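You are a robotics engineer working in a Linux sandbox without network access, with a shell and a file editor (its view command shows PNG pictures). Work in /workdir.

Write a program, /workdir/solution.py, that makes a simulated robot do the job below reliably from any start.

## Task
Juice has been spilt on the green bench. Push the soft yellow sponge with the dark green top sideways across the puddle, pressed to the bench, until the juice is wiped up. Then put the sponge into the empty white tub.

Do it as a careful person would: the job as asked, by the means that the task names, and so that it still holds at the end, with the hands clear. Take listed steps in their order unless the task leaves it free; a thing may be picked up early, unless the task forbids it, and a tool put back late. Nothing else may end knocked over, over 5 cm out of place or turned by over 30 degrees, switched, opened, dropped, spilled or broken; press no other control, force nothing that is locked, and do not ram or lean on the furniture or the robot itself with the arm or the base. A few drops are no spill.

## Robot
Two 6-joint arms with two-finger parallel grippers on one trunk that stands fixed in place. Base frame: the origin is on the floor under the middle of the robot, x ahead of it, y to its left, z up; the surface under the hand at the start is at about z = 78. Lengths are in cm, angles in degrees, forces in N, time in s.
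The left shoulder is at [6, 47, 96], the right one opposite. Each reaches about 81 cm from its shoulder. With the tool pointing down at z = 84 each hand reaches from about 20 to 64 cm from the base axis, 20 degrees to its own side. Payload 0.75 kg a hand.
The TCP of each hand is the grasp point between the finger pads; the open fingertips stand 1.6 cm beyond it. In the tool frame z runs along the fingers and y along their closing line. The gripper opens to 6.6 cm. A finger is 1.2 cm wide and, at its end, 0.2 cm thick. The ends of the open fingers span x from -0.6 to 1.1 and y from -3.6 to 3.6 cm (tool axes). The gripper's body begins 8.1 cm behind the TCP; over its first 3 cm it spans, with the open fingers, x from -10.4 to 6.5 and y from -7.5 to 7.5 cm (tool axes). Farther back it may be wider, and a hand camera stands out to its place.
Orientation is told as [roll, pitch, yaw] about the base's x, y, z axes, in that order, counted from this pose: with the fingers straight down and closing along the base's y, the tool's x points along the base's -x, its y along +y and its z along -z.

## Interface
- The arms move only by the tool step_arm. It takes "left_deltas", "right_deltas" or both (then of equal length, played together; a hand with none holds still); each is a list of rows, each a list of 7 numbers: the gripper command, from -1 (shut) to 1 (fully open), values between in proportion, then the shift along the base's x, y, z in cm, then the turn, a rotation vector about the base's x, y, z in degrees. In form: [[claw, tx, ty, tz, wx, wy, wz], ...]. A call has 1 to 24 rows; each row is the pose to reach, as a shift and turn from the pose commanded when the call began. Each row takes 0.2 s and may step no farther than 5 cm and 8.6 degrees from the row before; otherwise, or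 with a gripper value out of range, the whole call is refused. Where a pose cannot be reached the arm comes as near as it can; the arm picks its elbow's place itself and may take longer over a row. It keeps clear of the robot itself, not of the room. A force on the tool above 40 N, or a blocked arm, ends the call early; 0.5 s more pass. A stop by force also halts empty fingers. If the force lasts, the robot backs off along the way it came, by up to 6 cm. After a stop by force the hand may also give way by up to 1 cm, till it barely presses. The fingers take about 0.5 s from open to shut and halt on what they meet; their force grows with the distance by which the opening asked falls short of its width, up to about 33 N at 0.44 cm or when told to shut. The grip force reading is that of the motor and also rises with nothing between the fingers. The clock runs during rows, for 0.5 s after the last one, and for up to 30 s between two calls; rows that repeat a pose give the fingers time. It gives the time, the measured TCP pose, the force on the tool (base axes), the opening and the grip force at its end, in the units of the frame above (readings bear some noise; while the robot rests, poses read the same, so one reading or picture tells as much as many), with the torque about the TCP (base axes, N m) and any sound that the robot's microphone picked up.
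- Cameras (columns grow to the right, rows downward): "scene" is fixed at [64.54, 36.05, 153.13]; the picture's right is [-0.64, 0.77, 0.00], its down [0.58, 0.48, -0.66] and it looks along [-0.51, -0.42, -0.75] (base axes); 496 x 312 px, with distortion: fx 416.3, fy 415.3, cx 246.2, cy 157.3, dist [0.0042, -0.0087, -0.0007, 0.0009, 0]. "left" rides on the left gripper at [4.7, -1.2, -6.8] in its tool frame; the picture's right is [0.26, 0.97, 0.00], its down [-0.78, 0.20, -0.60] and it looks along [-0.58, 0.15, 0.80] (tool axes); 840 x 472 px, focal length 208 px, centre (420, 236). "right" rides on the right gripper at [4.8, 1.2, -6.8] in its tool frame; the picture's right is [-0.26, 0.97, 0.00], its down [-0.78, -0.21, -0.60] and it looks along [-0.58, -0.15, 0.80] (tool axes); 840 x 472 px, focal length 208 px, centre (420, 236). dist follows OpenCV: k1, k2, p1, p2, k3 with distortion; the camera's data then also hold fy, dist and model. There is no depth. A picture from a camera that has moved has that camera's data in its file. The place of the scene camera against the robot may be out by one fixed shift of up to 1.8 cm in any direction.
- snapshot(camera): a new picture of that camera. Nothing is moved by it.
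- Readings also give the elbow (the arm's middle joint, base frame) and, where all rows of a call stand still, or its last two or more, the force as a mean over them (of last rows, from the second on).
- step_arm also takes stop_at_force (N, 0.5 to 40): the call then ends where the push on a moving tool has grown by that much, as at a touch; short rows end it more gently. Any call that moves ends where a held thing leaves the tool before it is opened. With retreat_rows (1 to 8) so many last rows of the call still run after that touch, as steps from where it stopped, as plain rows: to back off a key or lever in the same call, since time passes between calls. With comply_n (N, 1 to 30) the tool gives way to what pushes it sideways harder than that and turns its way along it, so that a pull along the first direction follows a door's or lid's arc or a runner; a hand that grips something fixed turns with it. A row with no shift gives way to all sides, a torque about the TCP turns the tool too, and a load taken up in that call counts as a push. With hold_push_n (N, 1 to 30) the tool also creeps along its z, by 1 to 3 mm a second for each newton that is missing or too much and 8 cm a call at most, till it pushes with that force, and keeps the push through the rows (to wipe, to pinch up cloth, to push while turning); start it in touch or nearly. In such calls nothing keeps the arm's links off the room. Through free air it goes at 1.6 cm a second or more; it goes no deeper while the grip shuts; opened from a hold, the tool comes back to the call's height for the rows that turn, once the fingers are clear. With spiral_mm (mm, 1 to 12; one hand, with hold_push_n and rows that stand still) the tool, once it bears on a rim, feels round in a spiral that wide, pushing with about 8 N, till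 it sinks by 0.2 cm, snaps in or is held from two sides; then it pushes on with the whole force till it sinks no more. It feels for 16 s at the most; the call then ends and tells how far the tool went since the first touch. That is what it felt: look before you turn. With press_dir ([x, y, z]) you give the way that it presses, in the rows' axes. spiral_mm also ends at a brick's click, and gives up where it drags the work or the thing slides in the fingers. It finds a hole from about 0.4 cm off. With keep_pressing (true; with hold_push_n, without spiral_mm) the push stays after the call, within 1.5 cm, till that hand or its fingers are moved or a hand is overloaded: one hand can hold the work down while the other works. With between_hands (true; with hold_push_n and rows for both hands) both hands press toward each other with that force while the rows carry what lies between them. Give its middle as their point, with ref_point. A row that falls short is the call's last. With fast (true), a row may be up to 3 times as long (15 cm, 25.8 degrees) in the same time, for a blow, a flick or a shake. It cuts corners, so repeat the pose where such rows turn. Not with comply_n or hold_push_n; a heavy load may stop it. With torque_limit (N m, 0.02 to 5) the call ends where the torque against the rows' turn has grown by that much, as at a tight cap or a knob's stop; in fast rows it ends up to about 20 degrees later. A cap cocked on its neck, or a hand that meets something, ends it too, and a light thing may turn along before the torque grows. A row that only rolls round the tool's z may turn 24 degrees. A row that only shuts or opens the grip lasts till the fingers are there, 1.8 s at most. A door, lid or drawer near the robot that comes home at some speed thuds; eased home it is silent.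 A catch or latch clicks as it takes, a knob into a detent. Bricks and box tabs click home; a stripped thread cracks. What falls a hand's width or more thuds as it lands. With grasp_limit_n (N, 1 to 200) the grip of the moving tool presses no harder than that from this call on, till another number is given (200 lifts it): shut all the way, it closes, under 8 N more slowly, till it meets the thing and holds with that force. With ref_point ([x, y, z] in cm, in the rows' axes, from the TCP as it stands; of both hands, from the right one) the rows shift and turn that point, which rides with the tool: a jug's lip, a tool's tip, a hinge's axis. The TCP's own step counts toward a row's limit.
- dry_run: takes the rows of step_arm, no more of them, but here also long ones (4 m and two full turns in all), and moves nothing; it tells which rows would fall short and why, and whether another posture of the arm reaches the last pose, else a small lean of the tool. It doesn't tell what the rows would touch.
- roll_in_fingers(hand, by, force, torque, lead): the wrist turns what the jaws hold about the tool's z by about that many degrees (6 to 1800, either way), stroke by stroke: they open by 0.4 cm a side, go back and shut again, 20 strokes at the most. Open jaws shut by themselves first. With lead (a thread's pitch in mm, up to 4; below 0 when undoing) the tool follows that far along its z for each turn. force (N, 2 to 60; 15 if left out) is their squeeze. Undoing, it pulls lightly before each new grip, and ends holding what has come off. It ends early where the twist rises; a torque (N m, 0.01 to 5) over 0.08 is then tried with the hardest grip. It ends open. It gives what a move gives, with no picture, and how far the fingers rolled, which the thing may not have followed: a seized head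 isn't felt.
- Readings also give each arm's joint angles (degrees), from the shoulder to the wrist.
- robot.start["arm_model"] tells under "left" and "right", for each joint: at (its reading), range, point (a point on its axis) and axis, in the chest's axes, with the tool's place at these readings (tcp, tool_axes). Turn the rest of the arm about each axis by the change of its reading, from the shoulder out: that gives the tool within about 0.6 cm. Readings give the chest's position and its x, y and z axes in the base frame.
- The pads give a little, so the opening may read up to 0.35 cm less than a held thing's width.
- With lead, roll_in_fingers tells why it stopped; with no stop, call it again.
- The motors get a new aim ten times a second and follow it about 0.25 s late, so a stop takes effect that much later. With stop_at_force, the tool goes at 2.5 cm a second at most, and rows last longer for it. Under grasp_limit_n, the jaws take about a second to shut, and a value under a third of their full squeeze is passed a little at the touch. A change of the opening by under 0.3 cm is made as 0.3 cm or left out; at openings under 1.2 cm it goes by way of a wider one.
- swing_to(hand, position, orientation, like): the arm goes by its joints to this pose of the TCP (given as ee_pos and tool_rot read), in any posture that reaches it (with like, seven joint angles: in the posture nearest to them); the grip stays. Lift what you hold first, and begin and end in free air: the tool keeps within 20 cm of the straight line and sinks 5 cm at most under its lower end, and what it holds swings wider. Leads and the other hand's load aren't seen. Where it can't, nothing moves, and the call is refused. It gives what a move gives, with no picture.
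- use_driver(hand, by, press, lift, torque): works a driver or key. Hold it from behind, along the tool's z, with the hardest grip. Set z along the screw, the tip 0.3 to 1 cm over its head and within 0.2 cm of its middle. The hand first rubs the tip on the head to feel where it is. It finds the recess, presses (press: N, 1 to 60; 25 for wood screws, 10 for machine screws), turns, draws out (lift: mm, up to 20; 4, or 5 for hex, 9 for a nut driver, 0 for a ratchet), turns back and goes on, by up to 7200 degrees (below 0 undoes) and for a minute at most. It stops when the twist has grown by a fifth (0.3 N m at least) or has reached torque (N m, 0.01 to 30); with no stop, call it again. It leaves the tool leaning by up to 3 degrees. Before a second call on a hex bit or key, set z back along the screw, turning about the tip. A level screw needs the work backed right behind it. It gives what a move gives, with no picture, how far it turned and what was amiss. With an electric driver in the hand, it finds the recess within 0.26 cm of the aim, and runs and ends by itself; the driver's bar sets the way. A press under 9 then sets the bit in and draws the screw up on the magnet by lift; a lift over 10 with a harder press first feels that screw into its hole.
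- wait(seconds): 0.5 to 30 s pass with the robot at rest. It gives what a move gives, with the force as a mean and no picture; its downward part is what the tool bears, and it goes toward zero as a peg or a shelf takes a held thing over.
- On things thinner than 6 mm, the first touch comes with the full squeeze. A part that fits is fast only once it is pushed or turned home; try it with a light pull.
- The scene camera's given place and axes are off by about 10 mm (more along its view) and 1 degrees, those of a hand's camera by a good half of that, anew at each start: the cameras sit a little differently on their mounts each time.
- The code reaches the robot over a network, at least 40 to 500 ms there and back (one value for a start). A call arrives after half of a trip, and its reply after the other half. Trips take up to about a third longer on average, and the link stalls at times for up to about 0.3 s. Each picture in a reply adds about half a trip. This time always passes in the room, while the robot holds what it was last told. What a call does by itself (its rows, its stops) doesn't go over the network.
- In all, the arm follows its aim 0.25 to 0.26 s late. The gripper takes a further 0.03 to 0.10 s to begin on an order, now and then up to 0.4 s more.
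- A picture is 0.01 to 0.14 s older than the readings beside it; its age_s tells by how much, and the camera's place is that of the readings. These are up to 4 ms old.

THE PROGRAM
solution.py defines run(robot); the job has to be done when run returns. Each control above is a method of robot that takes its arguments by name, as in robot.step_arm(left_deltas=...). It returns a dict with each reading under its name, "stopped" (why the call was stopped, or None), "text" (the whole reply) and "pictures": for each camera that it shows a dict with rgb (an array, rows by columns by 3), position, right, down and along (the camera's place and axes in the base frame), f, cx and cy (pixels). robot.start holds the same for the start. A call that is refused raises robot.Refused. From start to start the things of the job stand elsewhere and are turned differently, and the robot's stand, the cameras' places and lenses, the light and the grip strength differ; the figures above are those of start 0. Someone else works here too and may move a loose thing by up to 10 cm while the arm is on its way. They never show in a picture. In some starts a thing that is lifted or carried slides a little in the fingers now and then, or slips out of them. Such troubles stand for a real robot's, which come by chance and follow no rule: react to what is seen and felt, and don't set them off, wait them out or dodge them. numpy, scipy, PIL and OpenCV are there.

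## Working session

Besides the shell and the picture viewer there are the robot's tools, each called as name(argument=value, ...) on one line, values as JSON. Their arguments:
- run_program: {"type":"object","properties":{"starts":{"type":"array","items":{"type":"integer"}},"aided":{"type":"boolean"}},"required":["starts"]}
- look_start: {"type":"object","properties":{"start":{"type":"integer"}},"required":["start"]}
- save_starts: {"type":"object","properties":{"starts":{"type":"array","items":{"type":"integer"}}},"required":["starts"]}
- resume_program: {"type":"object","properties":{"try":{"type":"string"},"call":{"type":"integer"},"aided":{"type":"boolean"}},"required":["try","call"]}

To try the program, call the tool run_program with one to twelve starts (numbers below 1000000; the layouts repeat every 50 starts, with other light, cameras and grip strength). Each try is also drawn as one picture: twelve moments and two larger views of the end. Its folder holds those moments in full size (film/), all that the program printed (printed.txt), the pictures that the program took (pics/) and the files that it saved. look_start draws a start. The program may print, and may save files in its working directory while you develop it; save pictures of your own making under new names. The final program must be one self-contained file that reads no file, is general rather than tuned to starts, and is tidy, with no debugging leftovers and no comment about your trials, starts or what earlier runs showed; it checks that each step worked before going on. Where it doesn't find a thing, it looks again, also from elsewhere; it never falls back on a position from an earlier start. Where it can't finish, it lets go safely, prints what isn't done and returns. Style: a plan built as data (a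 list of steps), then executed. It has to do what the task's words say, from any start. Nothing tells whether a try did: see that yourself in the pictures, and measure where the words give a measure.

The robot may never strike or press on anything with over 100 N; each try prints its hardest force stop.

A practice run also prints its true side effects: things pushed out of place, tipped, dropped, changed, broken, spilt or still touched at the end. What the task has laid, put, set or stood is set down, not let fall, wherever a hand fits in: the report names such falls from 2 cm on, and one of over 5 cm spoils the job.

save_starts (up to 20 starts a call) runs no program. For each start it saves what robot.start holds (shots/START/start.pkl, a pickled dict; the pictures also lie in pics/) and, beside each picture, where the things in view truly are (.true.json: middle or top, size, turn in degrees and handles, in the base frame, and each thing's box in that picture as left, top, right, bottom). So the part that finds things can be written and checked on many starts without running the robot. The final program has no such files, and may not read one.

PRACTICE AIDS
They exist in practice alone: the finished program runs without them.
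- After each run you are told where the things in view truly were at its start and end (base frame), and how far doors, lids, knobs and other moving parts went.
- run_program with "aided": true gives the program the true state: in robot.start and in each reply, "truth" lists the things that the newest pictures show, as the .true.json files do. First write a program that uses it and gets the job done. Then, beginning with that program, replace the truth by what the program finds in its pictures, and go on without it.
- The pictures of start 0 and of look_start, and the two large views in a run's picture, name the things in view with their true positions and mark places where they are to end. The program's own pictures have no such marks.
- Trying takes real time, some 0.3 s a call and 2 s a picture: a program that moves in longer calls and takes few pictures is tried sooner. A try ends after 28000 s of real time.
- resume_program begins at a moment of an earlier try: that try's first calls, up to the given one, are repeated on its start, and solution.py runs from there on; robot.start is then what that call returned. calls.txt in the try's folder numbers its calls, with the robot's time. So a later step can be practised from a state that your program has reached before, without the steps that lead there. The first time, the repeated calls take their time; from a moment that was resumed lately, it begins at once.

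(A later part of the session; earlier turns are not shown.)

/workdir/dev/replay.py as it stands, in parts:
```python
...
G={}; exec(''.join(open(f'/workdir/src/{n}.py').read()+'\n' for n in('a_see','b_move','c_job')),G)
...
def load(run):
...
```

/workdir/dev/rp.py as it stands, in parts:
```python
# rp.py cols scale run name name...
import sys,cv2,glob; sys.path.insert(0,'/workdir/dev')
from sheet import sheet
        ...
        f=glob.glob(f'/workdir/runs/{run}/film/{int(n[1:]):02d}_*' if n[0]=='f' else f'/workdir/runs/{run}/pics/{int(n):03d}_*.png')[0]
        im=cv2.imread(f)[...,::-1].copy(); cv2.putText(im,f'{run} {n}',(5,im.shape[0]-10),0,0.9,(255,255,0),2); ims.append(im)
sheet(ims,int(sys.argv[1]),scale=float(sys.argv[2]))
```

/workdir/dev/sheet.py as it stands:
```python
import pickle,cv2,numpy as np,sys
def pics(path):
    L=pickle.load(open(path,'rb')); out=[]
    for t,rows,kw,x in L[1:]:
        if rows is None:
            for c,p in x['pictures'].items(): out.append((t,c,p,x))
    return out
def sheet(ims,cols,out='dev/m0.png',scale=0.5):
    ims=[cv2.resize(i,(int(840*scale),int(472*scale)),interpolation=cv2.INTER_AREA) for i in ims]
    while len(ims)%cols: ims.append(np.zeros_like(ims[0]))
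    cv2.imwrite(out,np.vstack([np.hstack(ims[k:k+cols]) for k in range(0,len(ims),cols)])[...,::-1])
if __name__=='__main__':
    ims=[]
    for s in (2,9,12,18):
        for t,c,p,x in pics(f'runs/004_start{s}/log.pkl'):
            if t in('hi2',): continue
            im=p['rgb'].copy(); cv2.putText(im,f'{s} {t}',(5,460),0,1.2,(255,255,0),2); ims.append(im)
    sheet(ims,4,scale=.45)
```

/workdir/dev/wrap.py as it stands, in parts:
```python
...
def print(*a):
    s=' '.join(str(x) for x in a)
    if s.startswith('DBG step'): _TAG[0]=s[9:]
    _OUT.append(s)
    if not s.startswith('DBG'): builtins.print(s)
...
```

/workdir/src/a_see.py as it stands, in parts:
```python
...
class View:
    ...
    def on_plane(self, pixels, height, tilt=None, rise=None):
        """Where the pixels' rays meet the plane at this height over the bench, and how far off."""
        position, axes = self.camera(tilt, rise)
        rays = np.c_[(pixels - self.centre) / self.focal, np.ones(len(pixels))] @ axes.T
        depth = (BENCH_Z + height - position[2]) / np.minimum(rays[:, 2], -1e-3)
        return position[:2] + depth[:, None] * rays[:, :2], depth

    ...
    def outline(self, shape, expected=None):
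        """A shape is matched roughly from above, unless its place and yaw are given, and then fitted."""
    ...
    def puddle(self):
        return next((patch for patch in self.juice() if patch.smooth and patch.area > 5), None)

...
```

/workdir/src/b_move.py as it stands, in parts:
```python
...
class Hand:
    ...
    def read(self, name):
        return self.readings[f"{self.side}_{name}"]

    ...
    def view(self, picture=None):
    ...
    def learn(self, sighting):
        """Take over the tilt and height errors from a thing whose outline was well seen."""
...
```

```bash
cd /workdir; grep -n 'DBG entry\|DBG between\|DBG relay\|Could\|DBG step take' -B3 runs/019_start27/trace.txt | grep -v 'true tub' | cut -c1-230 | head -90; grep 'DBG entry\|DBG between\|DBG relay' runs/019_start77/trace.txt | cut -c1-230
```

```text
62-      true sponge [34.8, -29.4, 79.6] top 81.2 corners [[31.8, -24.9, 78.3], [31.8, -33.9, 79.7], [37.8, -33.9, 78.3], [37.8, -24.9, 78.3]]
64-DBG sight sponge Sighting(shape=Shape(name='sponge', length=9.4, width=6.4, corner=0.8, top=3.2, skirt=0.2, band=3.3), xy=array([ 34.97, -29.3 ]), yaw=np.float64(95.3052761437656), coverage=1.0, tilt=array([3.57, 1.7 ]), rise=n
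65:DBG step take the sponge
--
98-  #28 snap right
99-      true sponge [35.7, -28.8, 79.7] top 81.3 corners [[32.6, -24.4, 78.4], [32.7, -33.3, 78.5], [38.8, -33.3, 80.9], [38.7, -24.3, 80.9]]
101:DBG entry (array([1.34, 0.09]), 0.9166666666666666, np.float64(0.024217835952022454), np.float64(0.3956419852542439))
--
169-DBG watch left Sighting(shape=Shape(name='white tub', length=16.6, width=12.55, corner=2.6, top=5.45, skirt=0.6, band=1.7), xy=array([39.38, 13.74]), yaw=np.float64(116.935973983904), coverage=0.8888888888888888, tilt=array([-
170-DBG step set the sponge down
171:DBG relay (np.float64(-0.9595149338169551), array([37.5 , -2.9 , 80.89, 90.  ,  0.13,  0.  ]), array([ 37.5,  -2. ,  85. , -90. ,  12. ,   0. ]))
--
196-  #56 snap right
197-      true sponge [37.6, -2.7, 79.6] top 81.2 corners [[34.5, -7.1, 79.7], [40.5, -7.3, 78.3], [40.8, 1.7, 78.3], [34.8, 1.9, 78.3]]
199:DBG between 0.0
--
237-      true sponge [37.6, -2.7, 79.6] top 81.2 corners [[34.5, -7.1, 79.7], [40.5, -7.3, 78.3], [40.8, 1.7, 78.3], [34.8, 1.9, 78.3]]
239-DBG sight sponge Sighting(shape=Shape(name='sponge', length=9.4, width=6.4, corner=0.8, top=3.2, skirt=0.2, band=3.3), xy=array([37.84, -3.57]), yaw=np.float64(88.17043054804557), coverage=0.9444444444444444, tilt=array([0.69,
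240:DBG step take the sponge up
--
294-  #83 snap left
295-      true sponge [38.5, -2.8, 79.6] top 81.2 corners [[35.1, -7.0, 78.3], [41.1, -7.5, 80.9], [41.9, 1.4, 80.9], [35.9, 2.0, 78.3]]
297:DBG entry None
298-  #84 t131.6 l n9 d[-2.14 -0.13  2.03] -> [36.79, -1.78, 82.03] rot [17.1, -15.8, -95.4] F [12.9, -20.0, -5.7] w 6.59 g 0.1   
299-      true sponge [37.6, -2.8, 80.2] top 82.4 corners [[34.3, -7.2, 80.7], [40.7, -7.4, 79.5], [40.9, 1.6, 79.6], [34.5, 1.8, 80.8]]
301:Could not take the sponge up: the fingers did not get round the sponge.
--
317-  #90 snap left
318-      true sponge [37.7, 1.2, 79.8] top 81.7 corners [[34.6, 5.7, 80.9], [34.6, -3.3, 80.8], [40.8, -3.2, 78.8], [40.8, 5.7, 78.8]]
320:DBG between 1.8154297
--
345-  #99 snap left
346-      true sponge [37.8, 1.2, 80.1] top 82.3 corners [[34.6, 5.7, 79.2], [35.1, -3.6, 80.8], [41.0, -3.2, 81.1], [40.5, 6.0, 79.5]]
348:DBG between 1.0
--
389-      true sponge [37.8, 1.4, 79.6] top 81.2 corners [[34.6, 5.8, 78.3], [35.0, -3.2, 80.9], [41.0, -2.9, 80.9], [40.6, 6.1, 78.3]]
391-DBG sight sponge Sighting(shape=Shape(name='sponge', length=9.4, width=6.4, corner=0.8, top=3.2, skirt=0.2, band=3.3), xy=array([38.23,  0.93]), yaw=np.float64(91.69522728722507), coverage=0.8055555555555556, tilt=array([1.88,
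392:DBG step take the sponge up
--
431-  #123 snap left
432-      true sponge [38.8, 1.3, 79.6] top 81.2 corners [[35.7, 5.7, 78.3], [36.0, -3.3, 78.3], [42.0, -3.1, 80.9], [41.7, 5.9, 80.9]]
434:DBG entry None
435-  #124 t184.2 l n10 d[-2.26 -0.17  1.99] -> [36.6, 1.8, 82.07] rot [16.7, -5.1, -88.9] F [11.4, -17.8, -5.6] w 6.59 g 0.1   
436-      true sponge [37.7, 1.2, 80.3] top 82.7 corners [[34.2, 5.5, 80.7], [34.7, -3.5, 80.7], [41.2, -3.1, 79.9], [40.6, 5.8, 79.9]]
438:Could not take the sponge up: the fingers did not get round the sponge.
--
454-  #130 snap left
455-      true sponge [37.7, 4.9, 80.0] top 82.1 corners [[34.0, 9.0, 80.7], [35.1, 0.1, 81.2], [41.4, 0.8, 79.3], [40.2, 9.7, 78.7]]
457:DBG between 4.9921875
--
482-  #139 snap left
483-      true sponge [37.8, 5.0, 80.3] top 82.6 corners [[33.9, 8.7, 81.7], [35.6, -0.1, 80.7], [41.8, 1.4, 79.1], [39.9, 10.1, 79.8]]
485:DBG between 3.5949707
--
510-  #148 snap left
511-      true sponge [37.8, 4.9, 79.9] top 81.8 corners [[34.1, 8.9, 79.0], [35.7, -0.1, 80.9], [41.6, 1.0, 80.9], [39.8, 10.0, 78.8]]
513:DBG between 2.9279785
--
554-      true sponge [35.9, 1.2, 79.6] top 81.2 corners [[31.8, -2.3, 80.9], [37.6, -3.9, 80.9], [39.9, 4.8, 78.3], [34.1, 6.3, 80.9]]
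556-DBG sight sponge Sighting(shape=Shape(name='sponge', length=9.4, width=6.4, corner=0.8, top=3.2, skirt=0.2, band=3.3), xy=array([35.93,  0.74]), yaw=np.float64(75.29116979766), coverage=0.75, tilt=array([0.99, 1.89]), rise=np.
557:DBG step take the sponge up
--
590-  #170 snap left
591-      true sponge [36.7, 0.9, 79.7] top 81.4 corners [[32.6, -2.6, 78.5], [38.4, -4.3, 80.9], [40.9, 4.3, 80.9], [35.1, 6.0, 78.5]]
593:DBG entry (array([ 1.13, -0.09]), 0.3888888888888889, np.float64(0.08422728291159326), np.float64(-1.426043496978366))
--
639-  #185 snap left
640-      true sponge [39.5, 17.1, 80.0] top 81.6 corners [[34.9, 20.0, 81.3], [38.6, 11.8, 78.7], [44.1, 14.3, 81.3], [40.4, 22.5, 78.7]]
642:DBG between 0.0
DBG entry (array([ 1.41, -0.03]), 0.9166666666666666, np.float64(-0.09878529380108947), np.float64(-1.1366218032354283))
DBG relay (np.float64(-0.5646108827384075), array([34.05, -1.28, 80.87, 60.  , -0.03,  0.  ]), array([  34.5,   -0.5,   85. , -120. ,    4. ,    0. ]))
DBG between 0.0
DBG entry (array([ 1.26, -0.1 ]), 0.75, np.float64(0.047600696062617354), np.float64(-3.366104786872441))
DBG between 0.0
```

```bash
cd /workdir; cat > dev/masks.py <<'E'
# masks.py run:n,n ... -> colour classes
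import sys; sys.path.insert(0,'/workdir/dev')
from replay import *
from sheet import sheet
ims=[]
for a in sys.argv[1:]:
    run,ns=a.split(':'); ns=[int(n) for n in ns.split(',')]
    for tag,n,c,h,p,T in load(run):
        if n not in ns: continue
        v=h.view(p); im=p['rgb'].copy(); m=np.zeros_like(im)
        for k,col in(('robot',(90,90,90)),('black',(40,40,40)),('floor',(160,0,160)),('bench',(0,120,160)),('white',(255,255,255)),('yellow',(255,255,0)),('green',(0,220,0))): m[getattr(v,k)]=col
        cv2.putText(im,f'{run} {n}',(5,460),0,1.0,(255,255,0),2); ims+=[im,m]
        if n==ns[0]:
            hsv=cv2.cvtColor(cv2.GaussianBlur(np.float32(p['rgb'])/255,(0,0),0.8),cv2.COLOR_RGB2HSV)
            teal=v.bench; print('bench',np.median(hsv[teal],0))
            for y in range(100,310,12): print(y,[tuple(np.round(hsv[y,x]*[1,100,100]).astype(int).tolist()) for x in (335,345,360,400,430,470)])
sheet(ims,2,scale=0.9)
E
python3 dev/masks.py 019_start27:83,123,170
```

```text
bench [166.26   0.64   0.34]
100 [(165, 65, 29), (166, 68, 26), (44, 38, 53), (43, 62, 69), (44, 61, 53), (150, 60, 16)]
112 [(165, 63, 29), (165, 66, 25), (118, 38, 29), (112, 28, 29), (43, 58, 75), (44, 62, 49)]
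124 [(165, 60, 29), (151, 35, 29), (121, 37, 30), (115, 36, 24), (115, 30, 28), (44, 61, 60)]
136 [(165, 58, 29), (146, 31, 28), (122, 40, 30), (116, 35, 25), (121, 38, 29), (105, 19, 28)]
148 [(164, 58, 29), (139, 26, 30), (119, 37, 27), (118, 36, 27), (120, 34, 25), (117, 35, 29)]
160 [(166, 61, 31), (137, 22, 30), (117, 36, 27), (119, 37, 29), (114, 36, 24), (112, 32, 27)]
172 [(166, 63, 31), (134, 25, 31), (115, 35, 28), (119, 37, 25), (119, 37, 25), (117, 35, 28)]
184 [(138, 22, 12), (100, 17, 28), (118, 33, 31), (120, 36, 26), (119, 36, 27), (109, 30, 25)]
196 [(63, 16, 9), (92, 16, 24), (114, 30, 30), (119, 35, 27), (116, 34, 23), (112, 30, 25)]
208 [(58, 18, 8), (92, 20, 17), (109, 27, 28), (114, 32, 26), (117, 33, 25), (110, 32, 26)]
220 [(73, 18, 9), (126, 22, 26), (108, 28, 30), (112, 28, 26), (114, 31, 23), (111, 30, 25)]
232 [(165, 53, 29), (102, 23, 27), (108, 25, 31), (111, 29, 29), (111, 30, 24), (110, 30, 26)]
244 [(165, 57, 34), (99, 19, 32), (106, 23, 34), (109, 26, 30), (114, 28, 28), (106, 26, 25)]
256 [(165, 55, 37), (98, 20, 38), (100, 21, 37), (106, 24, 32), (108, 27, 28), (101, 24, 25)]
268 [(165, 51, 39), (104, 22, 43), (97, 19, 39), (104, 21, 34), (105, 24, 31), (159, 44, 34)]
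280 [(163, 47, 42), (163, 47, 41), (163, 49, 41), (104, 22, 40), (101, 21, 35), (165, 55, 36)]
292 [(161, 41, 43), (161, 42, 43), (162, 44, 43), (162, 45, 39), (156, 36, 38), (163, 51, 36)]
304 [(159, 36, 45), (159, 37, 45), (160, 39, 45), (160, 38, 40), (160, 42, 41), (163, 46, 39)]
```

View /workdir/dev/m0.png

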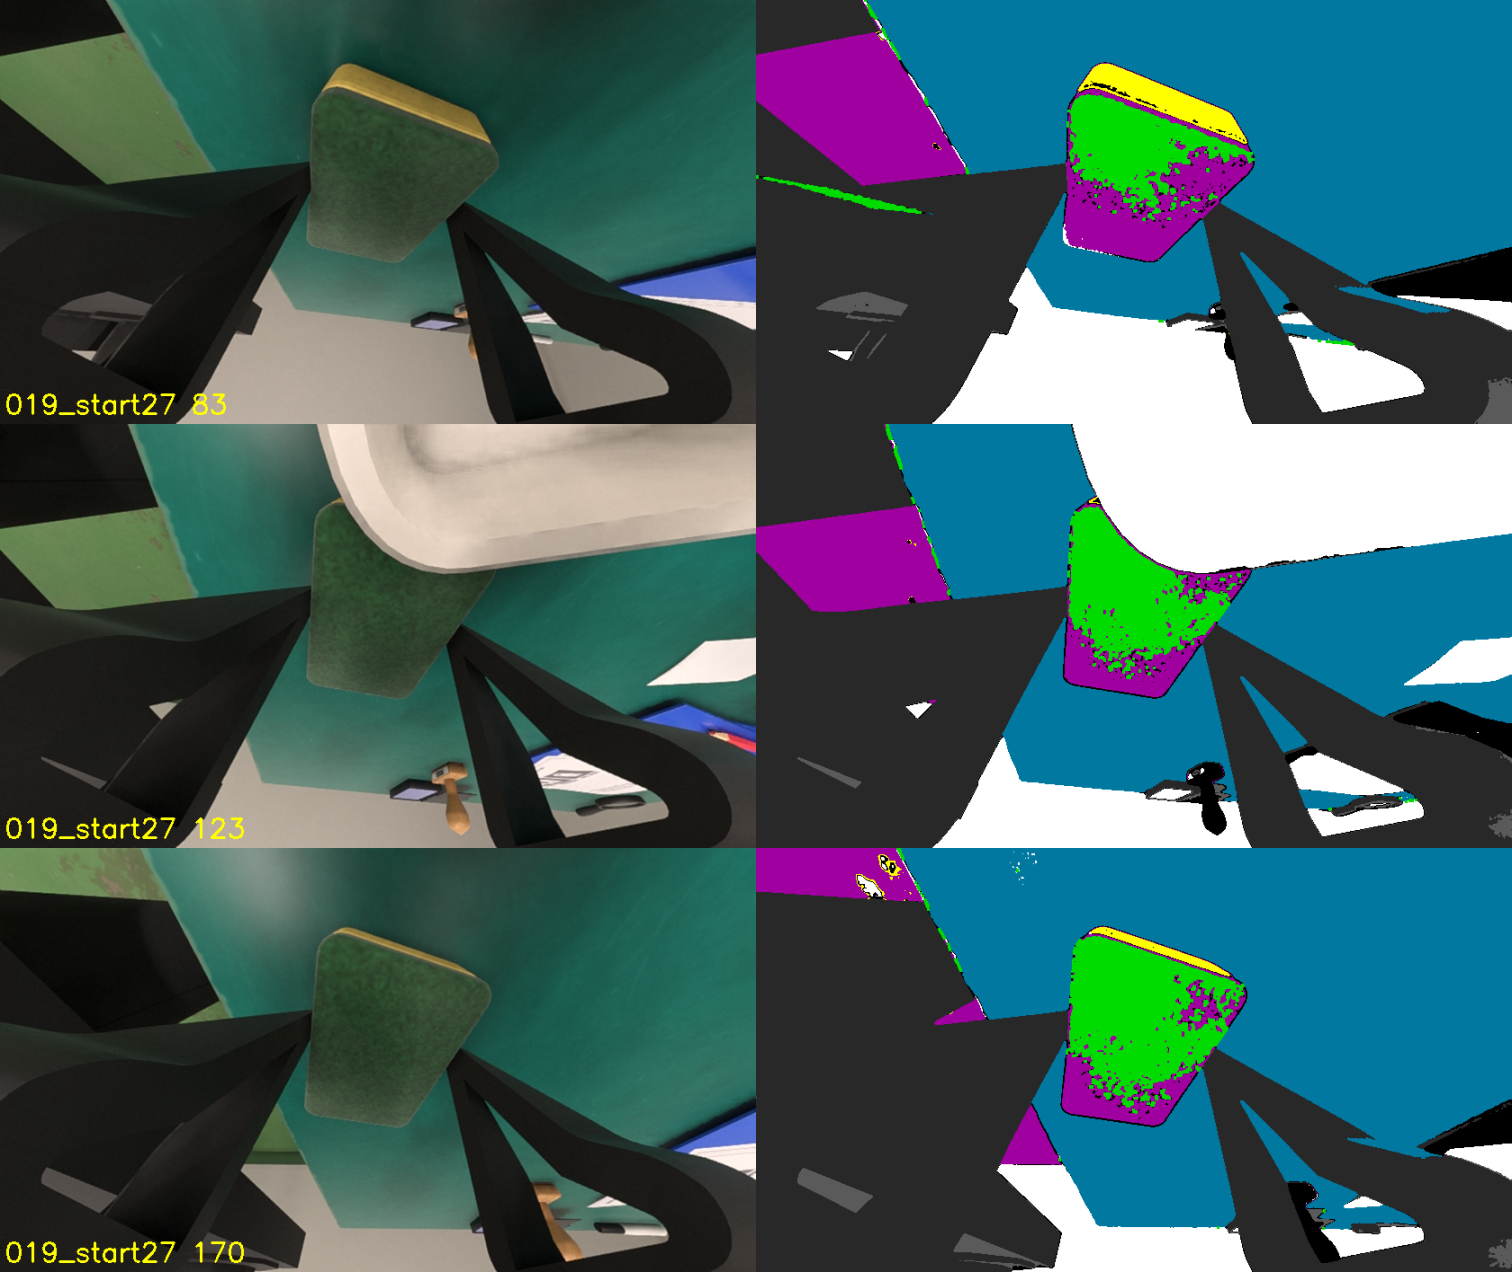

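```bash
cd /workdir; nproc; cat > dev/cast.py <<'E'
import sys; sys.path.insert(0,'/workdir/dev')
from replay import *
def neutral(s):
    h,sat,val=cv2.split(cv2.cvtColor(s,cv2.COLOR_RGB2HSV))
    m=(sat<0.25)&(val>0.4)&(val<0.95)
    if m.sum()<500: return None,m.sum()
    c=s[m]; return np.median(c/c[:,1:2],0),m.sum()
for run in sys.argv[1:]:
    D={}
    for tag,n,c,h,p,T in load(run):
        s=cv2.GaussianBlur(np.float32(p['rgb'])/255,(0,0),0.8); w,k=neutral(s)
        hsv=cv2.cvtColor(s,cv2.COLOR_RGB2HSV); teal=(hsv[...,0]>150)&(hsv[...,0]<185)&(hsv[...,1]>.4)&(hsv[...,2]>.15)
        D.setdefault(c,[]).append(np.r_[w[[0,2]] if w is not None else [np.nan]*2,k,np.median(hsv[teal][:,0])])
    for c,d in D.items():
        d=np.array(d); print(run,c[0],len(d),'r %.3f (%.3f..%.3f) b %.3f (%.3f..%.3f) minpix %d bench %.1f'%(np.nanmedian(d[:,0]),np.nanmin(d[:,0]),np.nanmax(d[:,0]),np.nanmedian(d[:,1]),np.nanmin(d[:,1]),np.nanmax(d[:,1]),d[:,2].min(),np.median(d[:,3])),flush=True)
E
ls runs | grep '^01[2349]' | xargs -P 8 -n 1 python3 dev/cast.py | sort -k5
```

```text
2
019_start27 r 15 r 0.939 (0.931..0.947) b 0.977 (0.974..1.040) minpix 15443 bench 173.5
014_start54 l 17 r 0.947 (0.935..0.954) b 0.973 (0.970..0.994) minpix 16679 bench 172.9
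014_start60 r 13 r 0.953 (0.932..0.958) b 0.984 (0.977..1.023) minpix 18405 bench 174.5
013_start62 l 19 r 0.954 (0.951..0.967) b 0.974 (0.971..0.978) minpix 38571 bench 173.0
014_start58 r 12 r 0.963 (0.912..0.973) b 0.957 (0.955..0.970) minpix 19192 bench 171.8
014_start58 l 17 r 0.964 (0.958..0.968) b 0.949 (0.942..0.954) minpix 43247 bench 170.7
014_start56 r 12 r 0.968 (0.934..0.974) b 0.993 (0.985..1.005) minpix 14762 bench 175.5
014_start60 l 20 r 0.968 (0.955..0.975) b 0.998 (0.987..1.000) minpix 18082 bench 176.1
014_start61 r 12 r 0.973 (0.969..0.979) b 0.926 (0.915..0.988) minpix 18797 bench 167.7
012_start14 l 17 r 0.975 (0.969..0.988) b 0.970 (0.969..0.991) minpix 41537 bench 173.1
014_start56 l 17 r 0.976 (0.965..0.982) b 1.010 (1.005..1.014) minpix 17442 bench 176.9
013_start2 l 17 r 0.977 (0.967..0.982) b 0.989 (0.976..0.992) minpix 24321 bench 174.2
013_start59 l 18 r 0.978 (0.972..0.989) b 0.919 (0.915..0.923) minpix 45694 bench 167.8
014_start65 l 18 r 0.979 (0.968..0.986) b 0.953 (0.946..0.955) minpix 25820 bench 170.7
014_start54 r 12 r 0.980 (0.825..0.986) b 0.954 (0.945..0.981) minpix 22583 bench 171.4
014_start50 l 17 r 0.990 (0.977..0.995) b 0.958 (0.953..0.964) minpix 10387 bench 170.9
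014_start66 r 13 r 0.991 (0.817..0.996) b 0.931 (0.928..0.943) minpix 23828 bench 168.8
014_start67 l 17 r 0.992 (0.984..0.995) b 0.936 (0.927..0.987) minpix 22196 bench 169.0
012_start14 r 13 r 0.993 (0.887..1.001) b 0.925 (0.918..0.996) minpix 20751 bench 168.5
014_start53 r 12 r 0.993 (0.962..0.998) b 0.941 (0.930..0.976) minpix 22930 bench 168.6
013_start2 r 12 r 0.994 (0.932..1.000) b 0.964 (0.960..1.024) minpix 20241 bench 172.5
013_start18 l 18 r 0.994 (0.986..0.999) b 0.963 (0.955..0.965) minpix 38185 bench 171.2
013_start62 r 14 r 0.995 (0.890..1.004) b 0.949 (0.943..0.957) minpix 30201 bench 170.7
013_start59 r 12 r 0.997 (0.992..1.004) b 0.888 (0.873..0.924) minpix 13198 bench 163.9
014_start67 r 12 r 1.000 (0.959..1.006) b 0.939 (0.933..0.956) minpix 18051 bench 169.0
012_start5 l 17 r 1.003 (0.999..1.016) b 0.929 (0.919..0.938) minpix 39133 bench 167.7
013_start1 r 13 r 1.004 (0.957..1.010) b 0.945 (0.941..0.969) minpix 26000 bench 169.6
014_start53 l 18 r 1.005 (0.996..1.012) b 0.917 (0.910..0.923) minpix 20478 bench 166.5
012_start12 r 13 r 1.006 (0.846..1.016) b 0.896 (0.886..0.925) minpix 21200 bench 164.9
013_start18 r 13 r 1.015 (0.959..1.020) b 0.921 (0.913..0.934) minpix 19321 bench 167.3
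012_start5 r 13 r 1.019 (0.991..1.028) b 0.919 (0.916..0.985) minpix 18671 bench 167.1
012_start9 l 22 r 1.019 (1.009..1.030) b 0.910 (0.903..0.914) minpix 52200 bench 166.6
014_start61 l 17 r 1.020 (1.002..1.032) b 0.914 (0.909..0.919) minpix 19512 bench 167.1
019_start77 r 14 r 1.022 (0.922..1.029) b 0.923 (0.852..0.940) minpix 16839 bench 167.6
019_start77 l 18 r 1.027 (1.024..1.029) b 0.949 (0.944..0.951) minpix 42435 bench 169.9
014_start65 r 13 r 1.028 (0.934..1.035) b 0.929 (0.923..0.937) minpix 23175 bench 167.8
012_start12 l 19 r 1.028 (1.019..1.041) b 0.906 (0.886..0.910) minpix 48224 bench 165.3
013_start1 l 20 r 1.032 (1.020..1.040) b 0.919 (0.914..0.921) minpix 21364 bench 166.8
012_start9 r 14 r 1.034 (1.013..1.042) b 0.898 (0.883..0.958) minpix 12497 bench 164.2
014_start66 l 18 r 1.046 (1.036..1.053) b 0.908 (0.899..0.910) minpix 26539 bench 165.4
013_start13 r 12 r 1.047 (0.856..1.051) b 0.916 (0.907..0.982) minpix 23456 bench 166.9
014_start50 r 12 r 1.051 (0.987..1.058) b 0.901 (0.896..0.913) minpix 20409 bench 165.2
013_start13 l 18 r 1.056 (1.046..1.066) b 0.924 (0.918..0.927) minpix 23614 bench 167.2
019_start27 l 42 r 1.074 (1.061..1.089) b 0.915 (0.906..0.921) minpix 25984 bench 166.2
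```

```bash
cd /workdir; cat > dev/hues.py <<'E'
import sys,pickle; sys.path.insert(0,'/workdir/dev')
from replay import *
def neutral(s):
    px=s[::2,::2].reshape(-1,3); px=px[(px[:,1]>0.35)&(px.max(1)<0.95)]
    H,re,be=np.histogram2d(px[:,0]/px[:,1],px[:,2]/px[:,1],40,[[.8,1.2],[.76,1.16]])
    i,j=np.unravel_index(cv2.GaussianBlur(H,(0,0),1.5).argmax(),H.shape)
    return np.array([re[i]+.005,1,be[j]+.005])
rng=np.random.default_rng(0)
def some(a,n=1500): return a[rng.permutation(len(a))[:n]]
for run in sys.argv[1:]:
    out=[]
    for tag,n,c,h,p,T in load(run):
        if h is None: continue
        v=h.view(p); s=cv2.GaussianBlur(np.float32(p['rgb'])/255,(0,0),0.8); w=neutral(s); d=dict(run=run,n=n,c=c,tag=tag,w=w)
        d['bench']=some(s[cv2.erode(np.uint8(v.bench),np.ones((7,7)))>0])
        yy,xx=np.indices(s.shape[:2]); px=np.c_[xx.ravel(),yy.ravel()]
        if 'sponge' in T and T['sponge']['centre'][2]<79.75 and h.opening==6.6 and np.linalg.norm(v.tcp[:2]-T['sponge']['centre'][:2])<12:
            g=v.outline(G['SPONGE'])
            if g and np.linalg.norm(g.xy-v.tcp[:2])<8: h.learn(g)
            pts,_=v.on_plane(px,3.2); near=(np.linalg.norm(pts-T['sponge']['centre'][:2],axis=1)<6.5).reshape(s.shape[:2])
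            top=cv2.erode(np.uint8((v.green|v.floor)&near),np.ones((7,7)))>0
            if T['sponge']['centre'][0]>33: d['top']=some(s[top])
            d['side']=some(s[cv2.erode(np.uint8((v.yellow|v.orange)&near),np.ones((5,5)))>0])
        pts,dep=v.on_plane(px,0); off=((pts[:,0]<20)&(dep<90)).reshape(s.shape[:2])
        d['floor']=some(s[cv2.erode(np.uint8((v.green|v.floor)&off),np.ones((11,11)))>0])
        if tag.startswith('find the juice'):
            pd=v.puddle()
            if pd: d['juice']=some(s[cv2.erode(np.uint8((v.orange|v.yellow)&(np.linalg.norm(pts-pd.xy,axis=1)<5).reshape(s.shape[:2])),np.ones((5,5)))>0])
        out.append(d)
    pickle.dump(out,open(f'/tmp/hues_{run}.pkl','wb'))
E
time (ls runs | grep '^01[2349]' | xargs -P 2 -n 1 python3 dev/hues.py)
cat > dev/hues2.py <<'E'
import glob,pickle,numpy as np,cv2,sys
np.set_printoptions(suppress=True,linewidth=220,precision=2)
def hsv(a): return cv2.cvtColor(np.float32(a)[None],cv2.COLOR_RGB2HSV)[0]
D=[d for f in sorted(glob.glob('/tmp/hues_*.pkl')) for d in pickle.load(open(f,'rb'))]
W={}
for d in D: W.setdefault((d['run'],d['c']),[]).append(d['w'])
print('worst spread',sorted([(round(np.abs(np.array(w)-np.median(w,0)).max(),3),k) for k,w in W.items()])[-6:])
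for target in (None,(1,1,.94),(1,1,1),(.97,1,.97),(.97,1,1.0)):
    print('target',target)
    for k in('top','floor','bench','side','juice'):
        R=[];L=[]
        for d in D:
            if k in d and len(d[k])>100 and len(d['bench'])>100:
                g=1 if target is None else np.array(target)/d['w']; x=hsv(d[k]*g); R.append(np.percentile(x[:,0],[2,50,98])); L.append(np.percentile(x[:,2],[2,50,98])/np.median(hsv(d['bench']*g)[:,2]))
        R=np.array(R);L=np.array(L); print('  %-6s'%k,len(R),'low',np.percentile(R[:,0],[0,5,50]),'mid',np.percentile(R[:,1],[0,5,50,95,100]),'high',np.percentile(R[:,2],[50,95,100]),' light',np.percentile(L[:,0],[0,50]),np.percentile(L[:,1],[5,50,95]),np.percentile(L[:,2],[50,100]))
E
python3 dev/hues2.py
```

```text
worst spread [(np.float64(0.09), ('013_start2', 'left')), (np.float64(0.09), ('013_start2', 'right')), (np.float64(0.09), ('014_start56', 'right')), (np.float64(0.09), ('014_start58', 'right')), (np.float64(0.2), ('012_start12', 'right')), (np.float64(0.22), ('019_start77', 'right'))]
target None
  top    126 low [ 95.38 102.37 123.  ] mid [115.12 117.58 127.25 139.72 142.17] high [130.18 141.6  148.61]  light [0.3  0.74] [0.74 0.88 0.97] [1.01 1.35]
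  floor  465 low [78.72 82.84 95.2 ] mid [ 85.67  96.07 105.17 122.71 133.07] high [109.51 130.99 151.32]  light [0.46 1.04] [0.76 1.18 1.38] [1.24 1.9 ]
  bench  702 low [150.5  156.48 164.37] mid [161.7  164.57 168.47 175.83 177.94] high [172.05 184.32 189.22]  light [0.31 0.63] [1. 1. 1.] [1.23 2.  ]
  side   66 low [33.7  42.75 48.38] mid [43.39 43.45 51.13 56.04 58.9 ] high [52.68 59.33 61.42]  light [0.43 0.89] [0.81 1.15 1.83] [1.47 2.45]
  juice  44 low [25.57 26.08 29.19] mid [30.22 30.24 31.9  33.75 34.56] high [32.56 34.93 35.49]  light [1.42 1.5 ] [1.62 1.7  1.8 ] [1.86 2.14]
target (1, 1, 0.94)
  top    126 low [ 61.3  104.08 127.22] mid [ 99.25 123.54 130.71 132.87 143.41] high [132.65 135.04 229.49]  light [0.28 0.74] [0.74 0.88 0.97] [1.01 1.35]
  floor  465 low [60.37 84.78 95.87] mid [ 83.71  98.12 107.2  111.09 120.11] high [110.4  121.17 149.41]  light [0.46 1.04] [0.76 1.18 1.38] [1.24 1.9 ]
  bench  702 low [ 71.67 153.18 166.24] mid [160.12 163.4  169.3  170.73 185.97] high [171.59 182.82 204.76]  light [0.31 0.63] [1. 1. 1.] [1.23 2.05]
  side   66 low [30.14 47.33 48.8 ] mid [34.33 48.81 50.14 55.21 55.51] high [51.82 57.93 59.41]  light [0.42 0.88] [0.8  1.12 1.88] [1.48 2.41]
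  juice  44 low [26.85 27.38 29.39] mid [31.68 31.73 32.44 33.79 34.07] high [33.42 35.06 35.36]  light [1.45 1.49] [1.64 1.7  1.73] [1.85 2.06]
target (1, 1, 1)
  top    126 low [ 61.5  109.16 134.19] mid [105.39 129.54 136.85 139.02 179.06] high [138.95 141.69 237.26]  light [0.26 0.74] [0.74 0.88 0.97] [1.01 1.35]
  floor  465 low [ 60.45  89.45 101.58] mid [ 88.36 102.81 113.68 119.04 127.79] high [117.16 128.84 208.72]  light [0.46 1.04] [0.76 1.18 1.38] [1.24 1.9 ]
  bench  702 low [157.45 164.07 173.25] mid [166.06 168.4  175.09 176.63 191.26] high [179.5  187.69 215.38]  light [0.31 0.64] [1. 1. 1.] [1.24 2.14]
  side   66 low [28.72 46.63 48.21] mid [33.28 48.21 49.63 54.92 55.3 ] high [51.36 57.82 59.37]  light [0.42 0.88] [0.8  1.12 1.88] [1.48 2.41]
  juice  44 low [22.1  22.97 25.83] mid [30.23 30.34 31.06 32.71 33.01] high [31.95 33.71 33.91]  light [1.45 1.49] [1.64 1.7  1.73] [1.85 2.06]
target (0.97, 1, 0.97)
  top    126 low [ 67.24 110.04 133.13] mid [106.84 128.86 135.67 137.69 165.32] high [137.58 139.97 215.99]  light [0.27 0.74] [0.74 0.88 0.97] [1.01 1.35]
  floor  465 low [ 68.5   92.68 103.31] mid [ 92.04 104.32 114.25 119.14 126.84] high [117.42 128.09 155.73]  light [0.46 1.04] [0.76 1.18 1.38] [1.24 1.9 ]
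  bench  702 low [136.1  160.22 170.32] mid [163.58 166.18 172.38 173.87 188.61] high [174.92 185.25 207.23]  light [0.31 0.63] [1. 1. 1.] [1.24 2.1 ]
  side   66 low [31.07 49.74 51.56] mid [35.57 51.35 52.81 58.35 58.78] high [54.94 61.19 62.59]  light [0.41 0.85] [0.78 1.09 1.83] [1.44 2.34]
  juice  44 low [27.22 27.87 30.22] mid [32.75 32.8  33.57 34.99 35.3 ] high [34.67 36.44 36.78]  light [1.4  1.45] [1.6  1.65 1.68] [1.8 2. ]
target (0.97, 1, 1.0)
  top    126 low [ 67.79 112.78 136.23] mid [110.5  131.77 138.63 140.67 179.27] high [140.69 144.72 222.66]  light [0.26 0.74] [0.74 0.88 0.97] [1.01 1.35]
  floor  465 low [ 69.55  95.12 106.78] mid [ 95.15 107.63 117.92 123.46 132.82] high [121.23 132.38 189.12]  light [0.46 1.04] [0.76 1.18 1.38] [1.24 1.9 ]
  bench  702 low [158.89 164.88 173.4 ] mid [166.41 168.57 175.18 176.69 191.08] high [179.52 187.61 211.82]  light [0.31 0.64] [1. 1. 1.] [1.24 2.14]
  side   66 low [30.37 49.45 51.28] mid [35.04 51.12 52.62 58.31 58.73] high [54.75 61.22 62.65]  light [0.41 0.85] [0.78 1.09 1.83] [1.44 2.34]
  juice  44 low [24.65 25.5  28.33] mid [32.01 32.1  32.86 34.45 34.76] high [33.93 35.73 36.04]  light [1.4  1.45] [1.6  1.65 1.68] [1.8 2. ]
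real	1m32.975s
user	2m46.320s
sys	0m3.694s
```

```bash
cd /workdir; python3 - <<'E'
s=open('/workdir/dev/hues.py').read()
a=s.index('def neutral'); b=s.index('rng=')
s=s[:a]+'''def neutral(s):
    t=s/s[...,1:2].clip(.01); m=(np.abs(t-[1,1,.94])<0.13).all(-1)&(s[...,1]>.35)&(s.max(-1)<.95)
    return np.median(t[m],0)
'''+s[b:]
open('/workdir/dev/hues.py','w').write(s)
E
ls runs | grep '^01[2349]' | xargs -P 2 -n 1 python3 dev/hues.py; python3 dev/hues2.py; cat dev/entry.py; ls shots | wc -l; ls dev
```

```text
worst spread [(np.float32(0.061), ('013_start2', 'right')), (np.float32(0.062), ('014_start61', 'right')), (np.float32(0.063), ('019_start27', 'right')), (np.float32(0.068), ('012_start5', 'right')), (np.float32(0.068), ('014_start67', 'left')), (np.float32(0.07), ('014_start66', 'right'))]
target None
  top    126 low [ 95.38 102.37 123.  ] mid [115.12 117.58 127.25 139.72 142.17] high [130.18 141.6  148.61]  light [0.3  0.74] [0.74 0.88 0.97] [1.01 1.35]
  floor  465 low [78.72 82.84 95.2 ] mid [ 85.67  96.07 105.17 122.71 133.07] high [109.51 130.99 151.32]  light [0.46 1.04] [0.76 1.18 1.38] [1.24 1.9 ]
  bench  702 low [150.5  156.48 164.37] mid [161.7  164.57 168.47 175.83 177.94] high [172.05 184.32 189.22]  light [0.31 0.63] [1. 1. 1.] [1.23 2.  ]
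  side   66 low [33.7  42.75 48.38] mid [43.39 43.45 51.13 56.04 58.9 ] high [52.68 59.33 61.42]  light [0.43 0.89] [0.81 1.15 1.83] [1.47 2.45]
  juice  44 low [25.57 26.08 29.19] mid [30.22 30.24 31.9  33.75 34.56] high [32.56 34.93 35.49]  light [1.42 1.5 ] [1.62 1.7  1.8 ] [1.86 2.14]
target (1, 1, 0.94)
  top    126 low [ 98.45 104.13 126.91] mid [118.69 124.86 130.44 132.71 133.56] high [132.57 135.13 150.53]  light [0.3  0.74] [0.74 0.88 0.97] [1.01 1.35]
  floor  465 low [61.39 85.83 95.78] mid [ 88.75  98.68 106.8  110.95 120.59] high [109.94 120.93 147.43]  light [0.46 1.04] [0.76 1.18 1.38] [1.24 1.9 ]
  bench  702 low [144.32 156.49 165.87] mid [160.86 165.09 169.14 170.55 179.83] high [171.43 182.71 190.6 ]  light [0.31 0.63] [1. 1. 1.] [1.23 2.04]
  side   66 low [31.99 47.25 48.74] mid [48.63 48.75 50.37 53.77 54.24] high [52.12 57.18 58.1 ]  light [0.42 0.88] [0.81 1.13 1.89] [1.48 2.41]
  juice  44 low [26.78 27.26 29.38] mid [31.54 31.75 32.35 33.48 33.65] high [33.35 34.74 34.83]  light [1.45 1.5 ] [1.65 1.7  1.74] [1.85 2.06]
target (1, 1, 1)
  top    126 low [103.92 109.36 134.01] mid [128.6  130.81 136.72 138.78 140.85] high [138.46 141.15 171.94]  light [0.3  0.74] [0.74 0.88 0.97] [1.01 1.35]
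  floor  465 low [ 61.96  90.67 101.52] mid [ 92.8  105.19 113.16 118.77 128.8 ] high [116.28 128.96 196.75]  light [0.46 1.04] [0.76 1.18 1.38] [1.24 1.9 ]
  bench  702 low [158.55 166.46 173.02] mid [166.86 170.13 174.86 176.38 184.82] high [178.97 187.55 196.5 ]  light [0.31 0.64] [1. 1. 1.] [1.24 2.12]
  side   66 low [30.33 46.55 48.01] mid [48.   48.13 49.9  53.47 53.99] high [51.56 57.05 58.03]  light [0.42 0.88] [0.81 1.13 1.89] [1.48 2.41]
  juice  44 low [22.02 22.92 25.98] mid [30.11 30.37 31.02 32.35 32.58] high [31.77 33.34 33.46]  light [1.45 1.5 ] [1.65 1.7  1.74] [1.85 2.06]
target (0.97, 1, 0.97)
  top    126 low [105.54 110.21 132.98] mid [127.74 130.04 135.53 137.52 138.81] high [137.13 139.77 163.8 ]  light [0.3  0.74] [0.74 0.88 0.97] [1.01 1.35]
  floor  465 low [ 69.96  93.84 103.33] mid [ 95.4  106.47 113.79 118.92 127.73] high [116.62 128.21 154.03]  light [0.46 1.04] [0.76 1.18 1.38] [1.24 1.9 ]
  bench  702 low [154.   162.56 170.03] mid [164.31 167.79 172.18 173.65 182.41] high [174.5  185.13 193.3 ]  light [0.31 0.63] [1. 1. 1.] [1.24 2.08]
  side   66 low [33.11 49.64 51.29] mid [51.2  51.3  53.07 56.53 57.08] high [55.35 60.22 61.16]  light [0.41 0.85] [0.79 1.1  1.83] [1.43 2.34]
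  juice  44 low [27.15 27.76 30.21] mid [32.6  32.82 33.47 34.67 34.85] high [34.58 36.08 36.2 ]  light [1.41 1.45] [1.6  1.65 1.69] [1.79 2.  ]
target (0.97, 1, 1.0)
  top    126 low [108.82 113.07 136.07] mid [131.76 132.89 138.57 140.72 143.67] high [140.36 144.26 172.97]  light [0.3  0.74] [0.74 0.88 0.97] [1.01 1.35]
  floor  465 low [ 71.21  96.91 106.65] mid [ 97.91 109.42 117.29 123.63 133.63] high [120.3  132.04 183.97]  light [0.46 1.04] [0.76 1.18 1.38] [1.24 1.9 ]
  bench  702 low [160.06 166.99 173.17] mid [167.21 170.29 174.95 176.45 184.76] high [179.02 187.48 195.96]  light [0.31 0.64] [1. 1. 1.] [1.24 2.12]
  side   66 low [32.26 49.36 51.09] mid [50.94 51.06 52.86 56.44 57.  ] high [55.22 60.23 61.19]  light [0.41 0.85] [0.79 1.1  1.83] [1.43 2.34]
  juice  44 low [24.56 25.33 28.39] mid [31.88 32.15 32.81 34.1  34.31] high [33.77 35.39 35.47]  light [1.41 1.45] [1.6  1.65 1.69] [1.79 2.  ]
import sys,re,numpy as np,cv2
sys.path.insert(0,'/workdir/dev')
from replay import *
from sheet import sheet
ims=[]
f=lambda s,here,h: s and '%s cov %.2f rise %.2f yaw %.0f'%(G['frame'](here[3])@(s.xy-here[:2]),s.coverage,s.rise-h.rise,G['wrap'](s.yaw-here[3],180))
for run in sys.argv[1:]:
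    for tag,n,c,h,p,T in load(run):
        if h is None: continue
        v=h.view(p)
        if v.tcp[2]>84:
            s=v.find(G['SPONGE'])
            if s and np.linalg.norm(s.xy-v.tcp[:2])<8: h.learn(s)
        if 81<v.tcp[2]<84 and h.opening==6.6 and 'sponge' in T and np.linalg.norm(np.array(T['sponge']['centre'][:2])-v.tcp[:2])<3.5 and abs(h.pose[5])<6:
            here=h.pose; t=T['sponge']
            s=v.find(G['SPONGE'],(G['shifted'](here,0.9)[:2],here[3]))
            ok=bool(s and abs(s.rise-h.rise)<0.75 and abs((s.xy-here[:2])@G['heading'](here[3]+90))<0.65)
            print(run,n,c[0],'lean %.0f'%(here[4]),'top',t['top_z'],'|',f(s,here,h),ok)
            im=p['rgb'].copy()
            im=im[40:400,200:640].copy(); cv2.putText(im,f'{run[2:]} {n} {ok}',(5,350),0,0.9,(255,255,0),2); ims.append(im)
sheet(ims[:48],8,scale=0.55)
20
brief.sh
build.py
cast.py
col.py
dbg.sh
dims.py
dims2.py
ed.py
entry.py
err.py
fake.py
hues.py
hues2.py
inhand.py
keep
kin.py
lst.py
m0.png
m1.png
masks.py
moves.py
pics.py
pud.py
pud2.py
relay.py
replay.py
rp.py
sheet.py
slide.py
slips.py
src_v1
tagpics.py
tr.sh
tsee.py
tsee2.py
upt.py
vis0.py
vis1.py
wrap.py
x_entry.py
x_faults.py
x_snag.py
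x_tub.py
```

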